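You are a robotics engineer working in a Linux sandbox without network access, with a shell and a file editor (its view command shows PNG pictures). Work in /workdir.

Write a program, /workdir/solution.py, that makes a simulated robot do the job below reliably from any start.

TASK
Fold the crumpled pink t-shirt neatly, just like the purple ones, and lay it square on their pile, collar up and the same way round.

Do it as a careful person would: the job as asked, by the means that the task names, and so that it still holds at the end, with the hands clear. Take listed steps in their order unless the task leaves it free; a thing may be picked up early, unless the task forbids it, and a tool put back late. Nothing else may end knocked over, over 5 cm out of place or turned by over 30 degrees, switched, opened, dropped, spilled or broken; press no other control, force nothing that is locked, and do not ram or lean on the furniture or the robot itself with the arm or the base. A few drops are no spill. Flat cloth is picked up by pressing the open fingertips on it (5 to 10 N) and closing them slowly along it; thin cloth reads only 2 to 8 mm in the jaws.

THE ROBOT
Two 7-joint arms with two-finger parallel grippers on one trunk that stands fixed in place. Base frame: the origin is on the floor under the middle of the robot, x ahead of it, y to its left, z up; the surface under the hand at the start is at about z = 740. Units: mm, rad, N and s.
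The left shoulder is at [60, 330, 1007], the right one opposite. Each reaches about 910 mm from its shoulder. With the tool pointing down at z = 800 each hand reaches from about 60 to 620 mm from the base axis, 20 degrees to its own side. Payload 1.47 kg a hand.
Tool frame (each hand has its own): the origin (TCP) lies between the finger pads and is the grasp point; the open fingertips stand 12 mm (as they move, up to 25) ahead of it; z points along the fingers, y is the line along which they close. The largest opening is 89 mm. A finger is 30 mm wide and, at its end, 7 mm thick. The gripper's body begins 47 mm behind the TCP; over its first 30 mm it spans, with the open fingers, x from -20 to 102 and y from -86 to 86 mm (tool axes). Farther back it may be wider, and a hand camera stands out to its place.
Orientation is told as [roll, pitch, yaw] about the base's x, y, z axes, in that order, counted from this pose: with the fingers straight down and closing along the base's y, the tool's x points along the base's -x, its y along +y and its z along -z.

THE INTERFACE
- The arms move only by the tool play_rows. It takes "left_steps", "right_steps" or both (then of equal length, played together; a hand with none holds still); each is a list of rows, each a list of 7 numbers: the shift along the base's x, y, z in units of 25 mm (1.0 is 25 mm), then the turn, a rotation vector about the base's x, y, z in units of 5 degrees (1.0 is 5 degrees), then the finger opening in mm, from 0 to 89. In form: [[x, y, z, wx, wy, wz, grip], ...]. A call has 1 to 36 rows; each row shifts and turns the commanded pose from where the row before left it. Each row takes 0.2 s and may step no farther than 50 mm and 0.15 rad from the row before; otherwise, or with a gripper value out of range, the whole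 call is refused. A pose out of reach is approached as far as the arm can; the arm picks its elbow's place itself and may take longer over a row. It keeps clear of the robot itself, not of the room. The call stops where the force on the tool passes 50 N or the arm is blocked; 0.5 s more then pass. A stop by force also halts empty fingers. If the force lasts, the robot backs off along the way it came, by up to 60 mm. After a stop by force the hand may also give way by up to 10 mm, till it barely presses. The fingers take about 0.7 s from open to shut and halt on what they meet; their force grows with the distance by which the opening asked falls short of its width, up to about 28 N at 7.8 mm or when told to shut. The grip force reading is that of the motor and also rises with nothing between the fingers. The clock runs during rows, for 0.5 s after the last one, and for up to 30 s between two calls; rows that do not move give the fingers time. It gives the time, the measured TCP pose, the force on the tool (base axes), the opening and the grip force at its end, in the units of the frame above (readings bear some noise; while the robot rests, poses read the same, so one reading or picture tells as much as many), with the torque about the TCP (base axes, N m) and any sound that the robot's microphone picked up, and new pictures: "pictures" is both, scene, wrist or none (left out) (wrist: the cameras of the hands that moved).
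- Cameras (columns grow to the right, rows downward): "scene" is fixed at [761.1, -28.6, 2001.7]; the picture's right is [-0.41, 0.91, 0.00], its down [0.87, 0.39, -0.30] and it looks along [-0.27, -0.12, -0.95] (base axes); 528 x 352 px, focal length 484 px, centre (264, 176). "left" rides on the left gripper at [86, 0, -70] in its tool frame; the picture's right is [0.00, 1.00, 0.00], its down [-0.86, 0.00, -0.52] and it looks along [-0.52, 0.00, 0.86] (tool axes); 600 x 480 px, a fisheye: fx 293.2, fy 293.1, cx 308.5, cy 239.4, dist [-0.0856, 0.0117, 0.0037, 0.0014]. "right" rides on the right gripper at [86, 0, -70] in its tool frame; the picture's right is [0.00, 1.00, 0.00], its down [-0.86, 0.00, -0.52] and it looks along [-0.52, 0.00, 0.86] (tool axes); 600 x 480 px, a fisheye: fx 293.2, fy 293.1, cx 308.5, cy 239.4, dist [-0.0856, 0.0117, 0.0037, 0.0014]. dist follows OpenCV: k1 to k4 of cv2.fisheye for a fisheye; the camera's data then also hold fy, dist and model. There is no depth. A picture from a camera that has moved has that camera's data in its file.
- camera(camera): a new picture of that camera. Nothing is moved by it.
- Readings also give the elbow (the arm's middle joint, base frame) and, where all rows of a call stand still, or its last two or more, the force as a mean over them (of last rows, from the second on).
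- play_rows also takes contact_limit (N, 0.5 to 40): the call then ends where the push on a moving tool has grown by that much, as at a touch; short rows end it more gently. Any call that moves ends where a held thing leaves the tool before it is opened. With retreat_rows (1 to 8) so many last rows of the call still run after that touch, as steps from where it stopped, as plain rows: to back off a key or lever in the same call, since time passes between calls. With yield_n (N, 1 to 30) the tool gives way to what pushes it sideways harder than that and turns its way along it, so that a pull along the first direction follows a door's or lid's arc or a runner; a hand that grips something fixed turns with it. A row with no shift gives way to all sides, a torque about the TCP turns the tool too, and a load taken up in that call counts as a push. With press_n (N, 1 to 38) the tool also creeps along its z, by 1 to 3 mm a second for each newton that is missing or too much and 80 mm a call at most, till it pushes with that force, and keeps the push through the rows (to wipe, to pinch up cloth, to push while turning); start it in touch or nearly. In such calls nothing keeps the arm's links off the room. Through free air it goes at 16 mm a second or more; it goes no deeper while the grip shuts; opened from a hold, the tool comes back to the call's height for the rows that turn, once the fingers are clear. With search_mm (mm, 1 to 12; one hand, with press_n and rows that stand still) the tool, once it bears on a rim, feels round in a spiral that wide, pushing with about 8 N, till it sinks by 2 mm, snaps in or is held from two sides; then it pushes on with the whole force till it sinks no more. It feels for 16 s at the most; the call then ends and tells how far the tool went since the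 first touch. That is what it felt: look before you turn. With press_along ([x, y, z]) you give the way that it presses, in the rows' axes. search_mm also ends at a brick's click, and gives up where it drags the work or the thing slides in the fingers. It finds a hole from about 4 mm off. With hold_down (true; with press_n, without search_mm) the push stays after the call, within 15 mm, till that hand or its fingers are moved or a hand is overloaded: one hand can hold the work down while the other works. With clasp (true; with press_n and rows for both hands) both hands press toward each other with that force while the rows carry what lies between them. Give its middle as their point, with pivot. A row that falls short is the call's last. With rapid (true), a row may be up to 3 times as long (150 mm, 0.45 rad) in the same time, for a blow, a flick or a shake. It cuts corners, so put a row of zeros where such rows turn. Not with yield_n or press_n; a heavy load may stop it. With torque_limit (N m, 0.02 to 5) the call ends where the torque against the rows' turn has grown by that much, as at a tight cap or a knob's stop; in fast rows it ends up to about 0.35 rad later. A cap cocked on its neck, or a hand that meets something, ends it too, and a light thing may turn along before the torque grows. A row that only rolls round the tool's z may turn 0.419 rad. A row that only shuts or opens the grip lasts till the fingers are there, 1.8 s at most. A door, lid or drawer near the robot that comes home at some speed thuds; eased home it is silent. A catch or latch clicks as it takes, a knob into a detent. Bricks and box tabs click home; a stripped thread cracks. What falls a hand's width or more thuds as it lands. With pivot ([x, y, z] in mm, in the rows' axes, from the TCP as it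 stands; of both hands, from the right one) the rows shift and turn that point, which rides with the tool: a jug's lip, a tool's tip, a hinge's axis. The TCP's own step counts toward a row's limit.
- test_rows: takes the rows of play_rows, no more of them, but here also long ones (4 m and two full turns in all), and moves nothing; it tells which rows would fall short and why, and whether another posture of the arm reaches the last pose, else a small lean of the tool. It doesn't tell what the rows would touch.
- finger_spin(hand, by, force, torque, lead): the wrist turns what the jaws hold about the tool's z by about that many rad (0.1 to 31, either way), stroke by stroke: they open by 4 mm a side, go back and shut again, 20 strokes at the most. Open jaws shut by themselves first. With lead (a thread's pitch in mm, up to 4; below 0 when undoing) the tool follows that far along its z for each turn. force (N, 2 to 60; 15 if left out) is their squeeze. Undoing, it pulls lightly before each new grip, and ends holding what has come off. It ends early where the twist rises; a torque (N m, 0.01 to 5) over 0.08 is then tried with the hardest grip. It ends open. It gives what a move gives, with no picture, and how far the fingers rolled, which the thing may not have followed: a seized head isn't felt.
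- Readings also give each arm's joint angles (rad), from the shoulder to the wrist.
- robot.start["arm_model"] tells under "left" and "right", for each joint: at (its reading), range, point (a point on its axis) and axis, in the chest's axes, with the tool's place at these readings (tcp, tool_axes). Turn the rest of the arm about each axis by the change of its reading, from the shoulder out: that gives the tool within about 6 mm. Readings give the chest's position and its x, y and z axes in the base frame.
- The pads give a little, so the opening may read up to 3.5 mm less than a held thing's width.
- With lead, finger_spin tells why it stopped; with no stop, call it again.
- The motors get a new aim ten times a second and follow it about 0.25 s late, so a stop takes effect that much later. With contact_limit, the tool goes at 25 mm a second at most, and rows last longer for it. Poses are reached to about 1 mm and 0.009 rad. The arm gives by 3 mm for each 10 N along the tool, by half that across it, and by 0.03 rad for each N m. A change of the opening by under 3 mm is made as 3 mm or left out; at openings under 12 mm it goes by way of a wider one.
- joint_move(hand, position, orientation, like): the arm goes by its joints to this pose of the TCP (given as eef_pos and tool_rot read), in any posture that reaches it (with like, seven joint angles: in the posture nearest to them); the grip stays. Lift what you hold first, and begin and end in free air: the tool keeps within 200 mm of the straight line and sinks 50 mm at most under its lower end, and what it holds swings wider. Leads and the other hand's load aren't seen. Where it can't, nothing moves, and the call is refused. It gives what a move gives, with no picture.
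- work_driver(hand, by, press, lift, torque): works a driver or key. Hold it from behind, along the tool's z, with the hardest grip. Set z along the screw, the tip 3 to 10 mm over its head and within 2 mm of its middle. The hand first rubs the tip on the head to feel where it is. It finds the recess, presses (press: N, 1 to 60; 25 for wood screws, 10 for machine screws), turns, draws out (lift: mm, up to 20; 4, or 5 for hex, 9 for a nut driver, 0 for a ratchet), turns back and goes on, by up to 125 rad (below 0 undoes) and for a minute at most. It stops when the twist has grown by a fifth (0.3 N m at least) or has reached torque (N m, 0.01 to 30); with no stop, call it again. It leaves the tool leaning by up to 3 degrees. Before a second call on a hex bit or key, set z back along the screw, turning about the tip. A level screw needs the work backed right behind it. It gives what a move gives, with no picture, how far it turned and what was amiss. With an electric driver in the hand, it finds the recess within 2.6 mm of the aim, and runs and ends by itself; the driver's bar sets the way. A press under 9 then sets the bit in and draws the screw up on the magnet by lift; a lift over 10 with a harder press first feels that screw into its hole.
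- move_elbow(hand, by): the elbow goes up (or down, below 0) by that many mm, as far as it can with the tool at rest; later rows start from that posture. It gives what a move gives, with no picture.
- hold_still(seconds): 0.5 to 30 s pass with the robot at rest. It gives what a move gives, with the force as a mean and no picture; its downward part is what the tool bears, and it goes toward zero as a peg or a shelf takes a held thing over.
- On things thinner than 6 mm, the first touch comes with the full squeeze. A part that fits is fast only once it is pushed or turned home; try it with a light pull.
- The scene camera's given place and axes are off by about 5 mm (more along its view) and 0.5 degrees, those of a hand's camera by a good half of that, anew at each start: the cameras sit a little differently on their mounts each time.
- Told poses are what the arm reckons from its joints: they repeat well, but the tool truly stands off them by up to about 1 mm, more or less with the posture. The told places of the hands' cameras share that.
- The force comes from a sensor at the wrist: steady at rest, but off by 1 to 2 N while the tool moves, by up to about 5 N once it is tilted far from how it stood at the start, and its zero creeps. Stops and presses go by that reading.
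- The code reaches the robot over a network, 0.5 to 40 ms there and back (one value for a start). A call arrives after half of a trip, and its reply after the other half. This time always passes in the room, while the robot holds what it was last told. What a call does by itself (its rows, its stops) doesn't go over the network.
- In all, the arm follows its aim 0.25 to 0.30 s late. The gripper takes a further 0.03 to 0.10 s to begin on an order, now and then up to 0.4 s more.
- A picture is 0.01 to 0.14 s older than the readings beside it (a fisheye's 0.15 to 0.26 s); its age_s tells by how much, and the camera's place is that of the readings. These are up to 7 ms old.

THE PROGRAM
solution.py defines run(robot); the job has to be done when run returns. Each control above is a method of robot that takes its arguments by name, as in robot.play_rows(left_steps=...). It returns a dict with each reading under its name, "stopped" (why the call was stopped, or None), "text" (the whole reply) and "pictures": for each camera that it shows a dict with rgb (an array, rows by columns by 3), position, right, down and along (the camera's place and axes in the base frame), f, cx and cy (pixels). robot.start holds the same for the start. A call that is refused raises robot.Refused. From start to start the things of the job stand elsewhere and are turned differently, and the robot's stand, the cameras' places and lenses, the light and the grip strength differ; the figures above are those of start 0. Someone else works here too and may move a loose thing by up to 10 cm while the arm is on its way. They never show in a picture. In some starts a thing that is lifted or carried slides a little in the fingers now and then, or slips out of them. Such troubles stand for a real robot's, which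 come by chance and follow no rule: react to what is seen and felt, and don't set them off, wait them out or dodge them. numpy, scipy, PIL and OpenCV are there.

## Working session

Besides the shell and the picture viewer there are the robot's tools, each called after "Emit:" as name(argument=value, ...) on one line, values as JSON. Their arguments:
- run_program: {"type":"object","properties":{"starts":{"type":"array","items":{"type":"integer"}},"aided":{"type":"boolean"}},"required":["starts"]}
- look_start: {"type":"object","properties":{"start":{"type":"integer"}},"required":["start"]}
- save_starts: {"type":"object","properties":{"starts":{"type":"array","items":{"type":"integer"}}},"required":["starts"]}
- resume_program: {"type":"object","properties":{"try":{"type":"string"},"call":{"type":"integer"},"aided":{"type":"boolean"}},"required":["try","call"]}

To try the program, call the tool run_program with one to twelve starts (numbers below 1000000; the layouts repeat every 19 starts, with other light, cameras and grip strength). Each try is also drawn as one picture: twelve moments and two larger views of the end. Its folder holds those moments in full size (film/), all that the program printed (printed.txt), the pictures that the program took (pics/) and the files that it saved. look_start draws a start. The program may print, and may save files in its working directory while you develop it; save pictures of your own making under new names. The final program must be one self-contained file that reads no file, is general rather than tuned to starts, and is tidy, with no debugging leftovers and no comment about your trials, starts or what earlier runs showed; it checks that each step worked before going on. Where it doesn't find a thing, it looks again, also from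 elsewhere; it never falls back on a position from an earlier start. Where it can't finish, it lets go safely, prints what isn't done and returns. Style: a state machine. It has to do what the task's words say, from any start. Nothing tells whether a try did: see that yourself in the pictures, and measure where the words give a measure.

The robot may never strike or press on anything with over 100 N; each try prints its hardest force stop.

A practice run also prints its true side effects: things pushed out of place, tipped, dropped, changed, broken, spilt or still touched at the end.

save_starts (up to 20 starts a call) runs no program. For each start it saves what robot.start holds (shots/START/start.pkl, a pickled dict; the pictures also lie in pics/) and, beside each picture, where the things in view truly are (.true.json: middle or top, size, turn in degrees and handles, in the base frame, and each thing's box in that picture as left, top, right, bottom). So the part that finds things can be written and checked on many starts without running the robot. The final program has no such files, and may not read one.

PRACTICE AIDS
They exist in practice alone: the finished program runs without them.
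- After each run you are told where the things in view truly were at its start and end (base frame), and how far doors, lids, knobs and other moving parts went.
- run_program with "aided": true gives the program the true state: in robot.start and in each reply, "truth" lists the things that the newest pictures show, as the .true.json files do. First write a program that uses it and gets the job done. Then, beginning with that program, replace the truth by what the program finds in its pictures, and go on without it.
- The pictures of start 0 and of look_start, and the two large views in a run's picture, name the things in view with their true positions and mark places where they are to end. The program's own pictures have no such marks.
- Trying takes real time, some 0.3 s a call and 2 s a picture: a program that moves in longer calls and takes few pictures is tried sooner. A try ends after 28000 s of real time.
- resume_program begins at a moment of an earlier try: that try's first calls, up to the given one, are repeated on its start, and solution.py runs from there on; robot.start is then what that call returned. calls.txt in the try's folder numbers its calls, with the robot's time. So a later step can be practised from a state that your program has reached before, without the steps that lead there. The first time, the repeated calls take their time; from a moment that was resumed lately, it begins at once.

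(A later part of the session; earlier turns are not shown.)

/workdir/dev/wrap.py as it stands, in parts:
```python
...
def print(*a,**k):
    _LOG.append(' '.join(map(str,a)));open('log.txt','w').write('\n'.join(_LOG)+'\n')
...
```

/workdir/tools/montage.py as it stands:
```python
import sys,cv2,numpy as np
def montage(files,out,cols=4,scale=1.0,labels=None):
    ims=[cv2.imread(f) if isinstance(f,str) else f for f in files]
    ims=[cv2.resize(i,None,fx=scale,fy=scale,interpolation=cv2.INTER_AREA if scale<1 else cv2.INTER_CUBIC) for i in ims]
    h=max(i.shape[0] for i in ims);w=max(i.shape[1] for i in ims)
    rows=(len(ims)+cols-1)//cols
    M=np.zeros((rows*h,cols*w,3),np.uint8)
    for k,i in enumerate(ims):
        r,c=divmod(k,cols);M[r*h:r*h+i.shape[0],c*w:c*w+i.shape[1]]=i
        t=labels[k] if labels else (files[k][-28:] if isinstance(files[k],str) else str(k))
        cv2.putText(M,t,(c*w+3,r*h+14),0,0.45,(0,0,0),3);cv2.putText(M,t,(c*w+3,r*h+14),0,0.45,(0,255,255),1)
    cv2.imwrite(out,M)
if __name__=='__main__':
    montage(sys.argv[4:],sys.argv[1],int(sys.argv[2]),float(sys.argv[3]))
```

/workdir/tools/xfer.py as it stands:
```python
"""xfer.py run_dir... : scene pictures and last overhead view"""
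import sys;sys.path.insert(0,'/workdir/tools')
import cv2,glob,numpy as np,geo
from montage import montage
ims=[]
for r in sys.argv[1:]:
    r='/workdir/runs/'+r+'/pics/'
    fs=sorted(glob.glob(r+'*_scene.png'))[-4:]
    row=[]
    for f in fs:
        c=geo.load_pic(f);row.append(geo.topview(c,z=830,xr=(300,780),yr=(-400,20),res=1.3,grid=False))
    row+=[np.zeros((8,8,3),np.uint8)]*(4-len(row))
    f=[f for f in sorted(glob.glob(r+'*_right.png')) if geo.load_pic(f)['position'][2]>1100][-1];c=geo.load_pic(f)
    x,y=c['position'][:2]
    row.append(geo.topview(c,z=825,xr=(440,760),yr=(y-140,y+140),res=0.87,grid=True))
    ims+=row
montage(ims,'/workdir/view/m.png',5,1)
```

```bash
cd /workdir; cut -c1-250 runs/026_start14/log.txt | grep -v "^    P" | sed 's/ q\[[^]]*\]//g; s/ F\[[^]]*\]//g'; python tools/xfer.py 026_start14
```

```text
== draw_pile
#1 t=186.8 n=7 dt=2.1 real=2  L[477,308,1220,180,0,-1] w88.8 e[90,332,1303]
#2 t=189.2 n=8 dt=2.4 real=4 PIC R[760,-242,1101,180,30,0] w88.8 e[223,-280,1251]
    T [[718, 50, 756], [760, -70, 751], [451, 37, 752], [454, -32, 768]] neck [347.0, -12.0, 742.0] open 0.54 top 775.0 corners [[361, 84, 745], [359, -100, 750], [760, -70, 751], [767, 78, 754]]
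   box [ 935. -242.] 0.0 220 182 fill 0.91
#3 t=191.6 n=8 dt=2.4 real=2  R[886,-243,830,180,55,0] w70.4 e[339,-265,1088]
#4 t=197.5 n=27 dt=5.9 real=21  R[603,-215,820,180,43,0] w70.8 e[205,-243,1252]
#5 t=198.5 n=2 dt=1.0 real=3  R[599,-216,872,180,42,0] w70.4 e[158,-249,1276]
#6 t=200.7 n=8 dt=2.2 real=5 PIC R[585,-214,1190,180,14,0] w88.8 e[126,-243,1284]
    T [[718, 50, 756], [760, -70, 751], [451, 37, 752], [454, -32, 768]] neck [347.0, -12.0, 742.0] open 0.54 top 775.0 corners [[361, 84, 745], [359, -100, 750], [760, -70, 751], [767, 78, 754]]
   box [ 651. -219.] 0.0 220 180 fill 0.92
== lay_on_pile
#7 t=202.4 n=5 dt=1.7 real=4 PIC L[492,138,1220,180,12,0] w88.8 e[88,314,1303] R[493,-141,1220,180,12,0] w88.8 e[63,-227,1286]
    T [[718, 50, 756], [760, -70, 751], [451, 37, 752], [454, -32, 768]] neck [347.0, -12.0, 742.0] open 0.54 top 775.0 corners [[361, 84, 745], [359, -100, 750], [760, -70, 751], [767, 78, 754]]
   box [554.  -2.] 0.0 430 206 fill 0.89
#8 t=205.5 n=12 dt=3.1 real=4  L[628,199,1020,270,0,0] w88.8 e[210,289,1261] R[627,-201,1020,90,0,0] w88.8 e[208,-168,1208]
#9 t=207.4 n=6 dt=1.9 real=4 PIC L[748,98,896,270,10,-15] w40.0 e[299,264,1172] R[738,-94,895,90,10,15] w40.0 e[270,-164,1136]
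    T [[718, 50, 756], [760, -70, 751], [451, 37, 752], [454, -32, 768]] neck [347.0, -12.0, 742.0] open 0.54 top 775.0 corners [[361, 84, 745], [359, -100, 750], [760, -70, 751], [767, 78, 754]]
   border [770.  66.] out 0 along -1.0 shift [-1.  0.]
   border [760. -62.] out 0 along 2.9 shift [2.9 0.4]
#10 t=209.4 n=3 dt=2.0 real=8  L[756,67,778,270,10,-15] w40.4 e[325,245,1113] R[749,-61,778,90,10,15] w40.0 e[291,-155,1074]
#11 t=211.8 n=4 dt=2.4 real=14  L[757,66,772,270,11,-15] w2.0 e[326,244,1109] R[750,-62,773,90,10,15] w2.0 e[292,-155,1071]
held {'left': array([203. ,  67.9]), 'right': array([195.7, -59.6])}
#12 t=217.3 n=21 dt=5.5 real=34 PIC L[425,68,1188,270,0,-15] w2.0 e[66,323,1305] R[426,-65,1188,90,0,15] w2.0 e[41,-209,1278]
    T [[429, 80, 1127], [438, -73, 1159], [424, 18, 840], [359, 26, 796]] neck [416.0, -32.0, 748.0] open 0.12 top 1179.0 corners [[372, 55, 887], [364, -84, 782], [445, -82, 1150], [467, 83, 1078]]
#13 t=220.1 n=11 dt=2.8 real=15 PIC L[341,-152,1195,270,3,-15] w2.0 e[122,255,1288] R[341,-285,1196,90,0,15] w2.0 e[-14,-211,1270]
    T [[350, -140, 1135], [353, -293, 1167], [329, -206, 846], [296, -173, 799]] neck [338.0, -246.0, 755.0] open 0.12 top 1187.0 corners [[285, -290, 798], [360, -302, 1158], [394, -147, 1076], [306, -152, 892]]
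#14 t=224.9 n=20 dt=4.8 real=32 PIC L[717,-152,840,270,27,-20] w2.0 e[293,174,1109] R[716,-286,839,90,0,15] w2.0 e[304,-414,1156]
    T [[687, -145, 804], [726, -294, 807], [404, -213, 774], [390, -109, 741]] neck [344.0, -238.0, 742.0] open 0.5 top 829.0 corners [[322, -291, 746], [723, -303, 811], [730, -148, 813], [390, -102, 745]]
#15 t=227.4 n=6 dt=2.5 real=10  L[717,-152,956,270,27,-20] w34.0 e[279,182,1145] R[716,-286,957,90,0,15] w34.0 e[293,-399,1180]
#16 t=231.4 n=13 dt=4.0 real=3  L[478,308,1220,180,0,0] w34.0 e[92,326,1303]
#17 t=234.5 n=13 dt=3.1 real=4 PIC R[436,-219,1190,180,14,0] w88.8 e[-21,-221,1272]
    T [[683, -143, 804], [726, -286, 807], [405, -214, 775], [390, -109, 741]] neck [344.0, -238.0, 742.0] open 0.5 top 830.0 corners [[322, -291, 746], [725, -296, 810], [728, -148, 812], [394, -93, 742]]
#18 t=237.1 n=9 dt=2.6 real=2  L[450,-70,1020,237,0,-10] w34.0 e[153,277,1285] R[451,-370,1020,122,-1,10] w88.8 e[58,-258,1296]
#19 t=238.6 n=5 dt=1.5 real=4 PIC L[393,-68,899,238,0,-15] w30.8 e[135,280,1291] R[340,-344,898,122,0,15] w30.0 e[-9,-198,1265]
    T [[683, -143, 804], [726, -286, 807], [405, -214, 775], [390, -109, 741]] neck [344.0, -238.0, 742.0] open 0.5 top 830.0 corners [[322, -291, 746], [725, -296, 810], [728, -148, 812], [394, -93, 742]]
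   border [ 392. -102.] out 148 along 6.7 shift [-5.9  3.1]
   border [ 340. -312.] out -148 along -0.7 shift [ 0.8 -0.1]
#20 t=240.1 n=3 dt=1.5 real=5  L[395,-104,778,238,0,-15] w30.8 e[215,234,1243] R[349,-307,777,122,0,15] w30.0 e[74,-281,1300]
#21 t=242.6 n=4 dt=2.5 real=21  L[396,-105,768,238,0,-15] w4.0 e[219,230,1238] R[351,-307,770,122,0,15] w4.0 e[84,-291,1301]
held {'left': array([-255.3,  113.7]), 'right': array([-299.9,  -88. ])} -110.0
#22 t=247.7 n=22 dt=5.1 real=54 PIC L[734,-115,848,292,26,-17] w4.0 e[296,186,1116] R[732,-322,849,68,0,15] w3.6 e[312,-420,1137]
    T [[681, -120, 790], [726, -287, 806], [671, -248, 825], [745, -124, 822]] neck [705.0, -270.0, 827.0] open 0.31 top 873.0 corners [[548, -335, 799], [721, -347, 816], [742, -92, 814], [584, -100, 811]]
#23 t=249.7 n=6 dt=2.0 real=12  L[734,-115,965,292,26,-18] w26.0 e[285,193,1146] R[733,-321,966,68,0,15] w26.0 e[311,-399,1151]
== check_stack
#24 t=253.2 n=15 dt=3.5 real=6  L[477,309,1219,180,0,0] w26.0 e[89,326,1303]
#25 t=257.0 n=16 dt=3.8 real=4 PIC R[586,-218,1190,180,14,0] w88.8 e[148,-361,1290]
    T [[680, -120, 790], [726, -288, 806], [671, -248, 826], [724, -106, 795]] neck [712.0, -263.0, 820.0] open 0.32 top 866.0 corners [[581, -101, 809], [546, -335, 797], [746, -334, 814], [747, -97, 781]]
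   box [ 643.8 -217. ] -2.0 199 235 fill 0.85
package Box(centre=array([ 643.84943262, -217.03917898]), angle=np.float64(-2.0), length=np.float64(199.27658196384277), width=np.float64(235.1594635884184)) pile Box(centre=array([ 651., -219.]), angle=np.float64(0.0), length=np.float64(220.0), widt
== return_pile
dev stop
END t 257.0 real 278 edge 316 collar 327.5 cy -1.2
```

View /workdir/view/m.png

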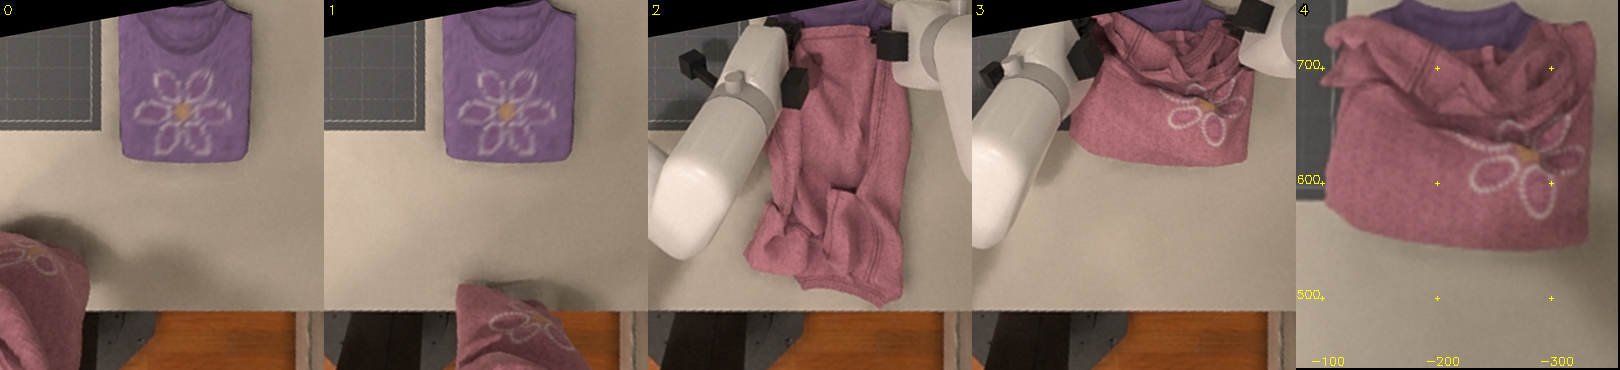

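```bash
cd /workdir; sed -n '/== fold_right_side/,/Trouble/p' runs/022_start0/log.txt | grep -v "^    [TP]" | cut -c1-220 | head -24; cat tools/elbow.py | head -20; python tools/elbow.py 022; grep -h "^#1[3-6] \|STOP\|Err" runs/022_start1/log.txt | cut -c1-330; tail -5 runs/022_start1/log.txt | cut -c1-300
```

```text
== fold_right_side
#49 t=121.9 n=4 dt=1.5 real=2  L[442,357,1220,180,0,-1] F[-0.4,-0.3,0.1] w88.4 e[55,350,1304] q[0.3,-0.2,-0.3,1.5,-0.1,1.8,-0.0]
#50 t=124.8 n=9 dt=2.9 real=5 PIC R[410,-175,970,180,7,0] F[-0.1,0.2,0.3] w26.0 e[15,-370,1299] q[0.6,-0.4,-0.1,2.4,-0.1,1.0,0.5]
    STOPPED stopped in row 8 (right hand): the arm was blocked (forearm on something outside); the commanded pose is now the measured one
    ! the right forearm leant on something, up to 29 N
Trouble: stopped in row 8 (right hand): the arm was blocked (forearm on something outside); the commanded pose is now the measured one
== fold_right_side
#53 t=131.3 n=4 dt=1.5 real=2  L[443,358,1221,180,0,0] F[0.1,0.3,0.0] w88.8 e[57,345,1304] q[0.2,-0.2,-0.3,1.5,-0.0,1.8,-0.0]
#54 t=133.7 n=9 dt=2.4 real=4 PIC R[393,-200,898,180,6,0] F[-0.5,0.2,0.5] w25.6 e[18,-366,1299] q[0.6,-0.4,-0.2,2.6,-0.1,0.8,0.5]
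   border [ 406. -200.] out -90 along 2.8 shift [ 3.  -2.8]
#55 t=134.8 n=3 dt=1.1 real=3  R[409,-192,774,181,6,0] F[-0.4,0.3,0.5] w25.6 e[124,-301,1296] q[0.6,0.1,-0.2,2.7,-0.1,0.3,0.5]
#56 t=137.0 n=4 dt=2.2 real=21  R[410,-192,768,181,6,0] F[-0.1,0.1,5.9] w2.8 e[130,-298,1295] q[0.5,0.1,-0.2,2.7,-0.1,0.3,0.5]
#57 t=140.3 n=13 dt=3.3 real=38  R[408,73,784,181,6,0] F[-0.3,-0.1,0.2] w2.4 e[176,-203,1250] q[0.8,0.4,0.1,2.0,-0.2,0.6,1.0]
#58 t=142.0 n=6 dt=1.7 real=15  R[407,72,901,181,6,0] F[-0.3,-0.4,0.2] w21.6 e[139,-243,1280] q[0.8,0.2,0.1,2.0,-0.1,0.9,1.0]
#59 t=144.9 n=8 dt=2.9 real=6 PIC R[444,42,1190,180,14,0] F[-0.5,-0.1,0.3] w88.8 e[122,-264,1290] q[0.8,0.1,0.1,1.3,-0.2,1.6,0.9]
#60 t=147.5 n=10 dt=2.6 real=4 PIC R[682,-90,898,180,6,0] F[-0.4,-0.3,-0.1] w26.0 e[265,-241,1203] q[0.4,0.7,-0.1,1.3,0.0,1.1,0.4]
   border [696. -90.] out -90 along 2.6 shift [-4.7 -2.7]
#61 t=149.5 n=3 dt=2.0 real=9  R[692,-86,775,180,6,0] F[-0.5,0.0,0.1] w26.0 e[296,-227,1157] q[0.4,0.9,-0.1,1.3,0.0,0.8,0.4]
#62 t=151.6 n=4 dt=2.1 real=16  R[694,-84,769,180,6,0] F[-0.5,0.7,5.7] w2.4 e[298,-227,1153] q[0.4,0.9,-0.1,1.3,0.0,0.8,0.4]
#63 t=153.7 n=4 dt=2.1 real=16  R[691,-33,775,180,6,0] F[-0.2,0.2,0.5] w2.4 e[298,-206,1135] q[0.5,0.9,-0.1,1.2,-0.0,0.9,0.5]
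#64 t=155.6 n=6 dt=1.9 real=11  R[691,-33,893,180,6,0] F[-0.2,-0.4,0.5] w21.6 e[281,-216,1171] q[0.5,0.8,-0.1,1.1,-0.0,1.1,0.4]
#65 t=158.2 n=10 dt=2.6 real=5 PIC R[443,42,1190,180,14,0] F[-0.4,-0.1,0.6] w88.8 e[121,-262,1290] q[0.8,0.1,0.0,1.3,-0.2,1.6,0.8]
== fold_left_side
#66 t=160.2 n=7 dt=2.0 real=3  R[443,-262,1219,180,0,0] F[-0.4,0.2,-0.1] w88.8 e[63,-344,1304] q[0.5,-0.2,-0.3,1.5,-0.0,1.8,0.2]
import re,sys,glob
for r in sorted(glob.glob(f'/workdir/runs/{sys.argv[1]}_start*'),key=lambda r:int(r.split('start')[1])):
    best=(0,'');bl=(999,'')
    for l in open(r+'/log.txt'):
        m=re.search(r'R(\[[^]]*\]) F\S+ w\S+ e(\[[^]]*\]) q(\S+)',l)
        if m and eval(m[2])[1]<best[0]: best=(eval(m[2])[1],l.split()[0]+m[1]+m[3])
        m=re.search(r'L(\[[^]]*\]) F\S+ w\S+ e(\[[^]]*\]) q(\S+)',l)
        if m and eval(m[2])[1]<bl[0]: bl=(eval(m[2])[1],l.split()[0]+m[1])
    print(r.split('/')[-1],best,bl)
022_start0 (-373, '#37[291,-101,1197,230,0,0][0.7,-0.4,0.0,1.8,0.0,1.8,-0.1]') (253, '#70[403,7,786,180,6,0]')
022_start1 (-325, '#16[451,-189,1082,180,1,1][0.2,-0.2,0.2,2.0,0.0,1.4,0.3]') (294, '#15[427,159,767,183,0,0]')
022_start2 (-367, '#74[513,-289,775,180,0,0][-0.5,0.3,0.5,2.3,-0.3,0.6,0.3]') (259, '#25[469,43,766,286,0,0]')
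022_start3 (-349, '#65[412,-204,1120,180,0,0][0.4,-0.3,-0.0,1.9,-0.0,1.5,0.4]') (261, '#64[318,206,890,240,0,0]')
022_start4 (-366, '#27[293,-103,1198,225,0,0][0.6,-0.4,0.1,1.8,0.0,1.8,-0.1]') (204, '#99[682,-113,849,270,10,-24]')
022_start5 (-437, '#112[503,-201,1010,180,15,-1][1.5,-0.5,-1.0,2.2,-0.6,1.0,0.7]') (173, '#39[685,187,772,137,0,0]')
022_start6 (-363, '#77[408,-188,898,179,6,0][0.7,-0.3,-0.3,2.6,-0.2,0.8,0.5]') (235, '#103[696,103,774,179,6,0]')
022_start7 (-362, '#94[356,-140,897,179,6,0][0.6,-0.4,-0.0,2.6,-0.1,0.8,0.7]') (242, '#49[477,6,767,110,0,0]')
022_start8 (-343, '#49[380,-187,1105,180,0,0][0.3,-0.4,0.1,2.1,0.0,1.5,0.4]') (263, '#26[478,40,767,282,1,0]')
022_start10 (-337, '#27[329,-107,1198,232,0,0][0.4,-0.3,0.2,1.7,0.1,1.8,-0.3]') (198, '#119[687,-113,849,270,10,-24]')
022_start14 (-359, '#49[436,-240,898,182,6,0][0.6,-0.3,-0.3,2.5,-0.2,0.8,0.3]') (158, '#102[680,-180,929,270,10,-24]')
022_start16 (-372, '#87[350,-237,898,181,6,0][0.4,-0.6,-0.0,2.8,-0.1,0.8,0.4]') (239, '#115[655,78,777,181,6,0]')
#13 t=36.1 n=7 dt=2.1 real=20 PIC L[428,170,898,184,0,0] F[0.1,0.3,0.3] w27.5 e[69,319,1304] q[0.2,-0.1,0.2,2.4,0.0,0.9,0.5]
#14 t=37.3 n=3 dt=1.2 real=11  L[425,159,772,183,0,0] F[0.3,0.1,-0.3] w27.5 e[156,295,1287] q[0.3,0.2,0.2,2.5,-0.1,0.5,0.5]
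#15 t=38.8 n=4 dt=1.5 real=15  L[427,159,767,183,0,0] F[0.2,-1.1,5.4] w2.9 e[160,294,1285] q[0.3,0.2,0.2,2.5,-0.1,0.5,0.6]
#16 t=40.8 n=11 dt=2.0 real=49  L[445,252,1076,180,0,0] F[13.5,5.3,-3.1] w2.6 e[28,333,1303] q[0.1,-0.3,0.0,2.0,0.0,1.4,0.2] R[451,-189,1082,180,1,1] F[22.0,1.7,-1.1] w1.9 e[42,-325,1304] q[0.2,-0.2,0.2,2.0,0.0,1.4,0.3]
    STOPPED stopped in row 1: the simulation cannot go on; the commanded pose is now the measured one
== hang_and_lay [699.  40.] -1 305 
#16 t=40.8 n=11 dt=2.0 real=49  L[445,252,1076,180,0,0] F[13.5,5.3,-3.1] w2.6 e[28,333,1303] q[0.1,-0.3,0.0,2.0,0.0,1.4,0.2] R[451,-189,1082,180,1,1] F[22.0,1.7,-1.1] w1.9 e[42,-325,1304] q[0.2,-0.2,0.2,2.0,0.0,1.4,0.3]
    STOPPED stopped in row 1: the simulation cannot go on; the commanded pose is now the measured one
Trouble: stopped in row 1: the simulation cannot go on; the commanded pose is now the measured one
== let_go
```

```bash
cd /workdir; ls shots | tr '\n' ' '; python - <<'E'
import json,glob
for s in range(19):
    seen={}
    for f in glob.glob(f'shots/{s}/pics/*.true.json'):
        d=json.load(open(f))
        d=d if isinstance(d,list) else d.get('things',d)
        for t in d:
            if 'purple' in t['name'] and t['centre'][2]>785: seen['pile']=t['centre']
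            if 'pink' in t['name']: seen['heap']=t.get('centre') or t.get('middle')
    print(s,seen)
E
for r in runs/02[012]_start*; do echo $r $(grep -m1 "   P " $r/log.txt | cut -c1-40); done | awk '{print $1,$3,$4}' | sed 's/.*start//' | sort -un | tr '\n' ';'
```

```text
0 1 10 11 12 13 14 15 16 17 18 2 3 4 5 6 7 8 9 0 {'heap': [659.0, -185.0, 772.0]}
1 {'heap': [657.0, -220.0, 772.0]}
2 {'heap': [669.0, -165.0, 773.0]}
3 {'heap': [554.0, -276.0, 772.0], 'pile': [841.0, -193.0, 792.0]}
4 {'heap': [613.0, -184.0, 772.0]}
5 {'heap': [601.0, -268.0, 772.0]}
6 {'heap': [611.0, -100.0, 772.0]}
7 {'heap': [630.0, -103.0, 772.0]}
8 {'heap': [608.0, -111.0, 772.0]}
9 {'heap': [639.0, -161.0, 772.0]}
10 {'heap': [646.0, -165.0, 772.0]}
11 {'heap': [618.0, -203.0, 772.0]}
12 {'heap': [649.0, -162.0, 772.0]}
13 {'heap': [593.0, -144.0, 772.0]}
14 {'heap': [671.0, -324.0, 772.0]}
15 {'heap': [568.0, -331.0, 772.0]}
16 {'heap': [574.0, -363.0, 772.0]}
17 {'heap': [683.0, -121.0, 772.0]}
18 {'heap': [623.0, -333.0, 772.0]}
0  ;1  ;2  ;3  ;4  ;5  ;6  ;7  ;8  ;9  ;10  ;14 [([941.0, -244.0,;16  ;
```

```bash
cd /workdir; for s in $(seq 0 18); do p=$(cat runs/02[0-2]_start$s/log.txt 2>/dev/null | grep -m1 "^    P " | cut -c7-30); echo -n "$s: $p ; "; done; ls runs | sed 's/_start.*//' | uniq -c | tr '\n' ' '
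```

```text
0: [([891.0, -143.0, 792.0] ; 1: [([891.0, -144.0, 792.0] ; 2: [([941.0, -194.0, 792.0] ; 3: [([841.0, -193.0, 792.0] ; 4: [([891.0, -194.0, 792.0] ; 5: [([841.0, -193.0, 792.0] ; 6: [([891.0, -144.0, 792.0] ; 7: [([891.0, -143.0, 792.0] ; 8: [([891.0, -143.0, 792.0] ; 9: [([891.0, -193.0, 792.0] ; 10: [([941.0, -194.0, 792.0] ; 11:  ; 12:  ; 13:  ; 14: [([941.0, -244.0, 792.0] ; 15:  ; 16: [([841.0, -293.0, 792.0] ; 17:  ; 18:  ;       1 002       1 003       3 004       1 005       1 006       1 007       1 008       1 009       1 010       1 011       1 012       1 013       1 014       1 015       1 016       1 017       1 018       1 019      12 020      12 021      12 022       1 023       1 024       1 025       1 026 
```

```bash
cd /workdir; cp -r src /tmp/src_022; sed -n 1,60p tools/kin.py; cat tools/mock.py | head -120
```

```text
import numpy as np, pickle
from scipy.spatial.transform import Rotation as Rot
R0=np.diag([-1.,1,-1])
def rpy(r=0,p=0,y=0):
    return Rot.from_euler('xyz',[r,p,y],degrees=True).as_matrix()@R0
def aim(z,y):
    z=np.array(z,float);z/=np.linalg.norm(z);y=np.array(y,float);y-=z*(y@z);y/=np.linalg.norm(y)
    return np.stack([np.cross(y,z),y,z],1)
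def rod(a,t):
    K=np.array([[0,-a[2],a[1]],[a[2],0,-a[0]],[-a[1],a[0],0]]);return np.eye(3)+np.sin(t)*K+(1-np.cos(t))*K@K
class Kin:
    def __init__(s,start,h):
        m=start['arm_model'][h];c=np.array(start['chest position'])
        s.at=np.array(m['at']);s.lim=np.array(m['range']);s.P=np.array(m['point'])+c;s.A=np.array(m['axis']);s.A/=np.linalg.norm(s.A,axis=1)[:,None]
        s.tcp=np.array(m['tcp'])+c;s.R=np.array(m['tool_axes']).T
    def fk(s,q):
        R=np.eye(3);t=np.zeros(3);P=[];A=[]
        for i in range(7):
            P.append(R@s.P[i]+t);A.append(R@s.A[i])
            Q=rod(s.A[i],q[i]-s.at[i]);t=t+R@(s.P[i]-Q@s.P[i]);R=R@Q
        return R@s.tcp+t,R@s.R,np.array(P),np.array(A)
    def ik(s,p,R,q,it=60,free7=False):
        q=np.array(q,float)
        for k in range(it):
            pp,RR,P,A=s.fk(q)
            e=np.r_[(p-pp)/300,Rot.from_matrix(R@RR.T).as_rotvec()]
            if np.linalg.norm(e)<1e-3:break
            J=np.vstack([np.cross(A,pp-P).T/300,A.T])
            dq=J.T@np.linalg.solve(J@J.T+0.002*np.eye(6),e)
            dq*=min(1,0.3/np.abs(dq).max())
            q7=q[6]+dq[6];q=np.clip(q+dq,s.lim[:,0],s.lim[:,1])
            if free7:q[6]=q7
        return q,np.linalg.norm(e[:3])*300,np.linalg.norm(e[3:])
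"""Kinematics-free mock with a drawn shirt: catches plain errors only."""
import sys,os,pickle,copy; sys.path.insert(0,'/workdir/tools')
import numpy as np, geo, cv2
from scipy.spatial.transform import Rotation as Rot
class Refused(Exception): pass
CAM=geo.load_pic('/workdir/runs/012_start2/pics/069_left.png')
UV=np.dstack(np.meshgrid(np.arange(600),np.arange(480)))
RAYS=geo.ray({**CAM,'right':[1,0,0],'down':[0,1,0],'along':[0,0,1]},UV)
class Mock:
    Refused=Refused
    def __init__(s,scenes):
        s.start=pickle.load(open('/workdir/shots/2/start.pkl','rb'));s.r={k:v for k,v in s.start.items() if k not in('pictures','truth')};s.scenes=list(scenes);s.r['text']='';s.r['stopped']=None
    def pic(s,h):
        R=Rot.from_euler('xyz',s.r[h+'_tool_rot']).as_matrix()@np.diag([-1.,1,-1]);c=dict(CAM)
        A=np.array([[0,1,0],[-0.857,0,-0.515],[-0.515,0,0.857]])@R.T;c['right'],c['down'],c['along']=A;c['position']=np.array(s.r[h+'_eef_pos'])+R@[86,0,-70]
        d=RAYS@A;im=np.zeros((480,600,3),np.uint8)
        def plane(z): return (c['position']+d*((z-c['position'][2])/np.minimum(d[...,2],-1e-3))[...,None])[...,:2]
        P=plane(742);im[:]=(150,150,150);im[P[...,0]<315]=(150,90,40)
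        for poly,z,col in s.scenes[0]:
            M=np.zeros((1400,1400),np.uint8)
            for q in poly: cv2.fillPoly(M,[np.round(np.array(q)[:,::-1]+(700,0)).astype(np.int32)],1)
            P=plane(z).astype(np.float32);im[cv2.remap(M,P[...,1]+700,P[...,0],0)>0]=col
        c['rgb']=im;return c
    def out(s,pic):
        r=copy.deepcopy(s.r);r['pictures']={h:s.pic(h) for h in('left','right')} if pic!='none' else {}
        return r
    def play_rows(s,pictures='none',**kw):
        n=None;opened=False
        for h in('left','right'):
            rows=kw.get(h+'_steps')
            if rows is None: continue
            assert 1<=len(rows)<=36 and n in(None,len(rows));n=len(rows)
            for r in rows:
                assert all(type(v) is float and np.isfinite(v) for v in r),r
                k=3 if kw.get('rapid') else 1
                assert np.linalg.norm(r[:3])*25<=50*k and np.radians(np.linalg.norm(r[3:6])*5)<=0.15*k,r
                s.r[h+'_eef_pos']=(np.array(s.r[h+'_eef_pos'])+25*np.array(r[:3])).tolist()
                s.r[h+'_tool_rot']=(Rot.from_rotvec(np.array(r[3:6])*5,degrees=True)*Rot.from_euler('xyz',s.r[h+'_tool_rot'])).as_euler('xyz').tolist()
                opened|=s.r[h+'_grip_width']==5 and r[6]>5;s.r[h+'_grip_width']=max(r[6],5.0)
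        if opened and len(s.scenes)>1: s.scenes.pop(0)
        d=np.subtract(s.r['left_eef_pos'],s.r['right_eef_pos']);d/=np.linalg.norm(d)
        s.r['t']+=0.2*n+0.5;s.r['right_contact_force']=d.round(1).tolist();s.r['left_contact_force']=(-d).round(1).tolist()
        return s.out(pictures)
    def joint_move(s,hand,position,orientation,like):
        s.r[hand+'_eef_pos']=position;s.r[hand+'_tool_rot']=orientation;s.r['t']+=2
        return s.out('none')
    def test_rows(s,**kw): return {'text':'every row is in reach','stopped':None}
os.chdir('/tmp');ns={};exec(open('/workdir/solution.py').read(),ns)
PINK=(170,116,139);PURPLE=(105,90,133);YELLOW=(190,140,70)
def box(x0,x1,y0,y1): return [(x0,y0),(x1,y0),(x1,y1),(x0,y1)]
def pile(x=941,y=-194): return [([box(x-110,x+110,y-90,y+90)],802,PURPLE),([box(x-52,x-32,y-10,y+10)],802,YELLOW)]
def petals(f,z): return [([box(f[0]+d-2,f[0]+d+2,f[1]-30,f[1]+30) for d in(-30,0,30)],z,(200,195,200))]
def shirt(*a,flower=False,clip=None):
    s=ns['Shape'](*a);O=ns['FLAT'].outline-ns['PATTERN_OFFSET'];b=s.beyond(O)>0
    if clip: O=np.c_[O[:,0],np.clip(O[:,1],*[np.interp(O[:,0],(0,300),c) for c in clip])]
    return [([s.place(O[k]) for k in(b,~b) if k.any()],744,PINK)]+petals(s.place(ns['FLOWER']),745)*flower
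def go(scenes):
    ns['run'](Mock(scenes));print(open('/tmp/log.txt').read())
_play=Mock.play_rows
def play(s,**kw):
    r=_play(s,**kw)
    rows=kw.get('right_steps',[])
    if len(rows)>12 and max(abs(x[2]) for x in rows)<0.01 and s.r['right_eef_pos'][2]<850 and rows[-1][6]>60 and len(s.scenes)>1: s.scenes.pop(0)
    return r
Mock.play_rows=play
if __name__=='__main__':
    F=(550,40,180,0,400);pk=[([box(335,560,-53,133)],755,PINK)]
    on=lambda x:[([box(x-112,x+112,-287,-101)],832,PINK)]+petals((x-40,-194),833)
    go([pile()+x for x in([([[(450,-280),(600,-200),(560,150),(480,100)]],744,PINK)],shirt(590,0,0,0,98,flower=True),shirt(620,0,218,139,52),shirt(*F),
        shirt(*F,clip=((-300,-300),(160,93))),shirt(*F,clip=((-300,-300),(93,93))),shirt(*F,clip=((-160,-93),(93,93))),shirt(*F,clip=((-93,-93),(93,93))),pk)]+[pile(610)+pk,pile(610)+on(610),pile()+on(941)])
```

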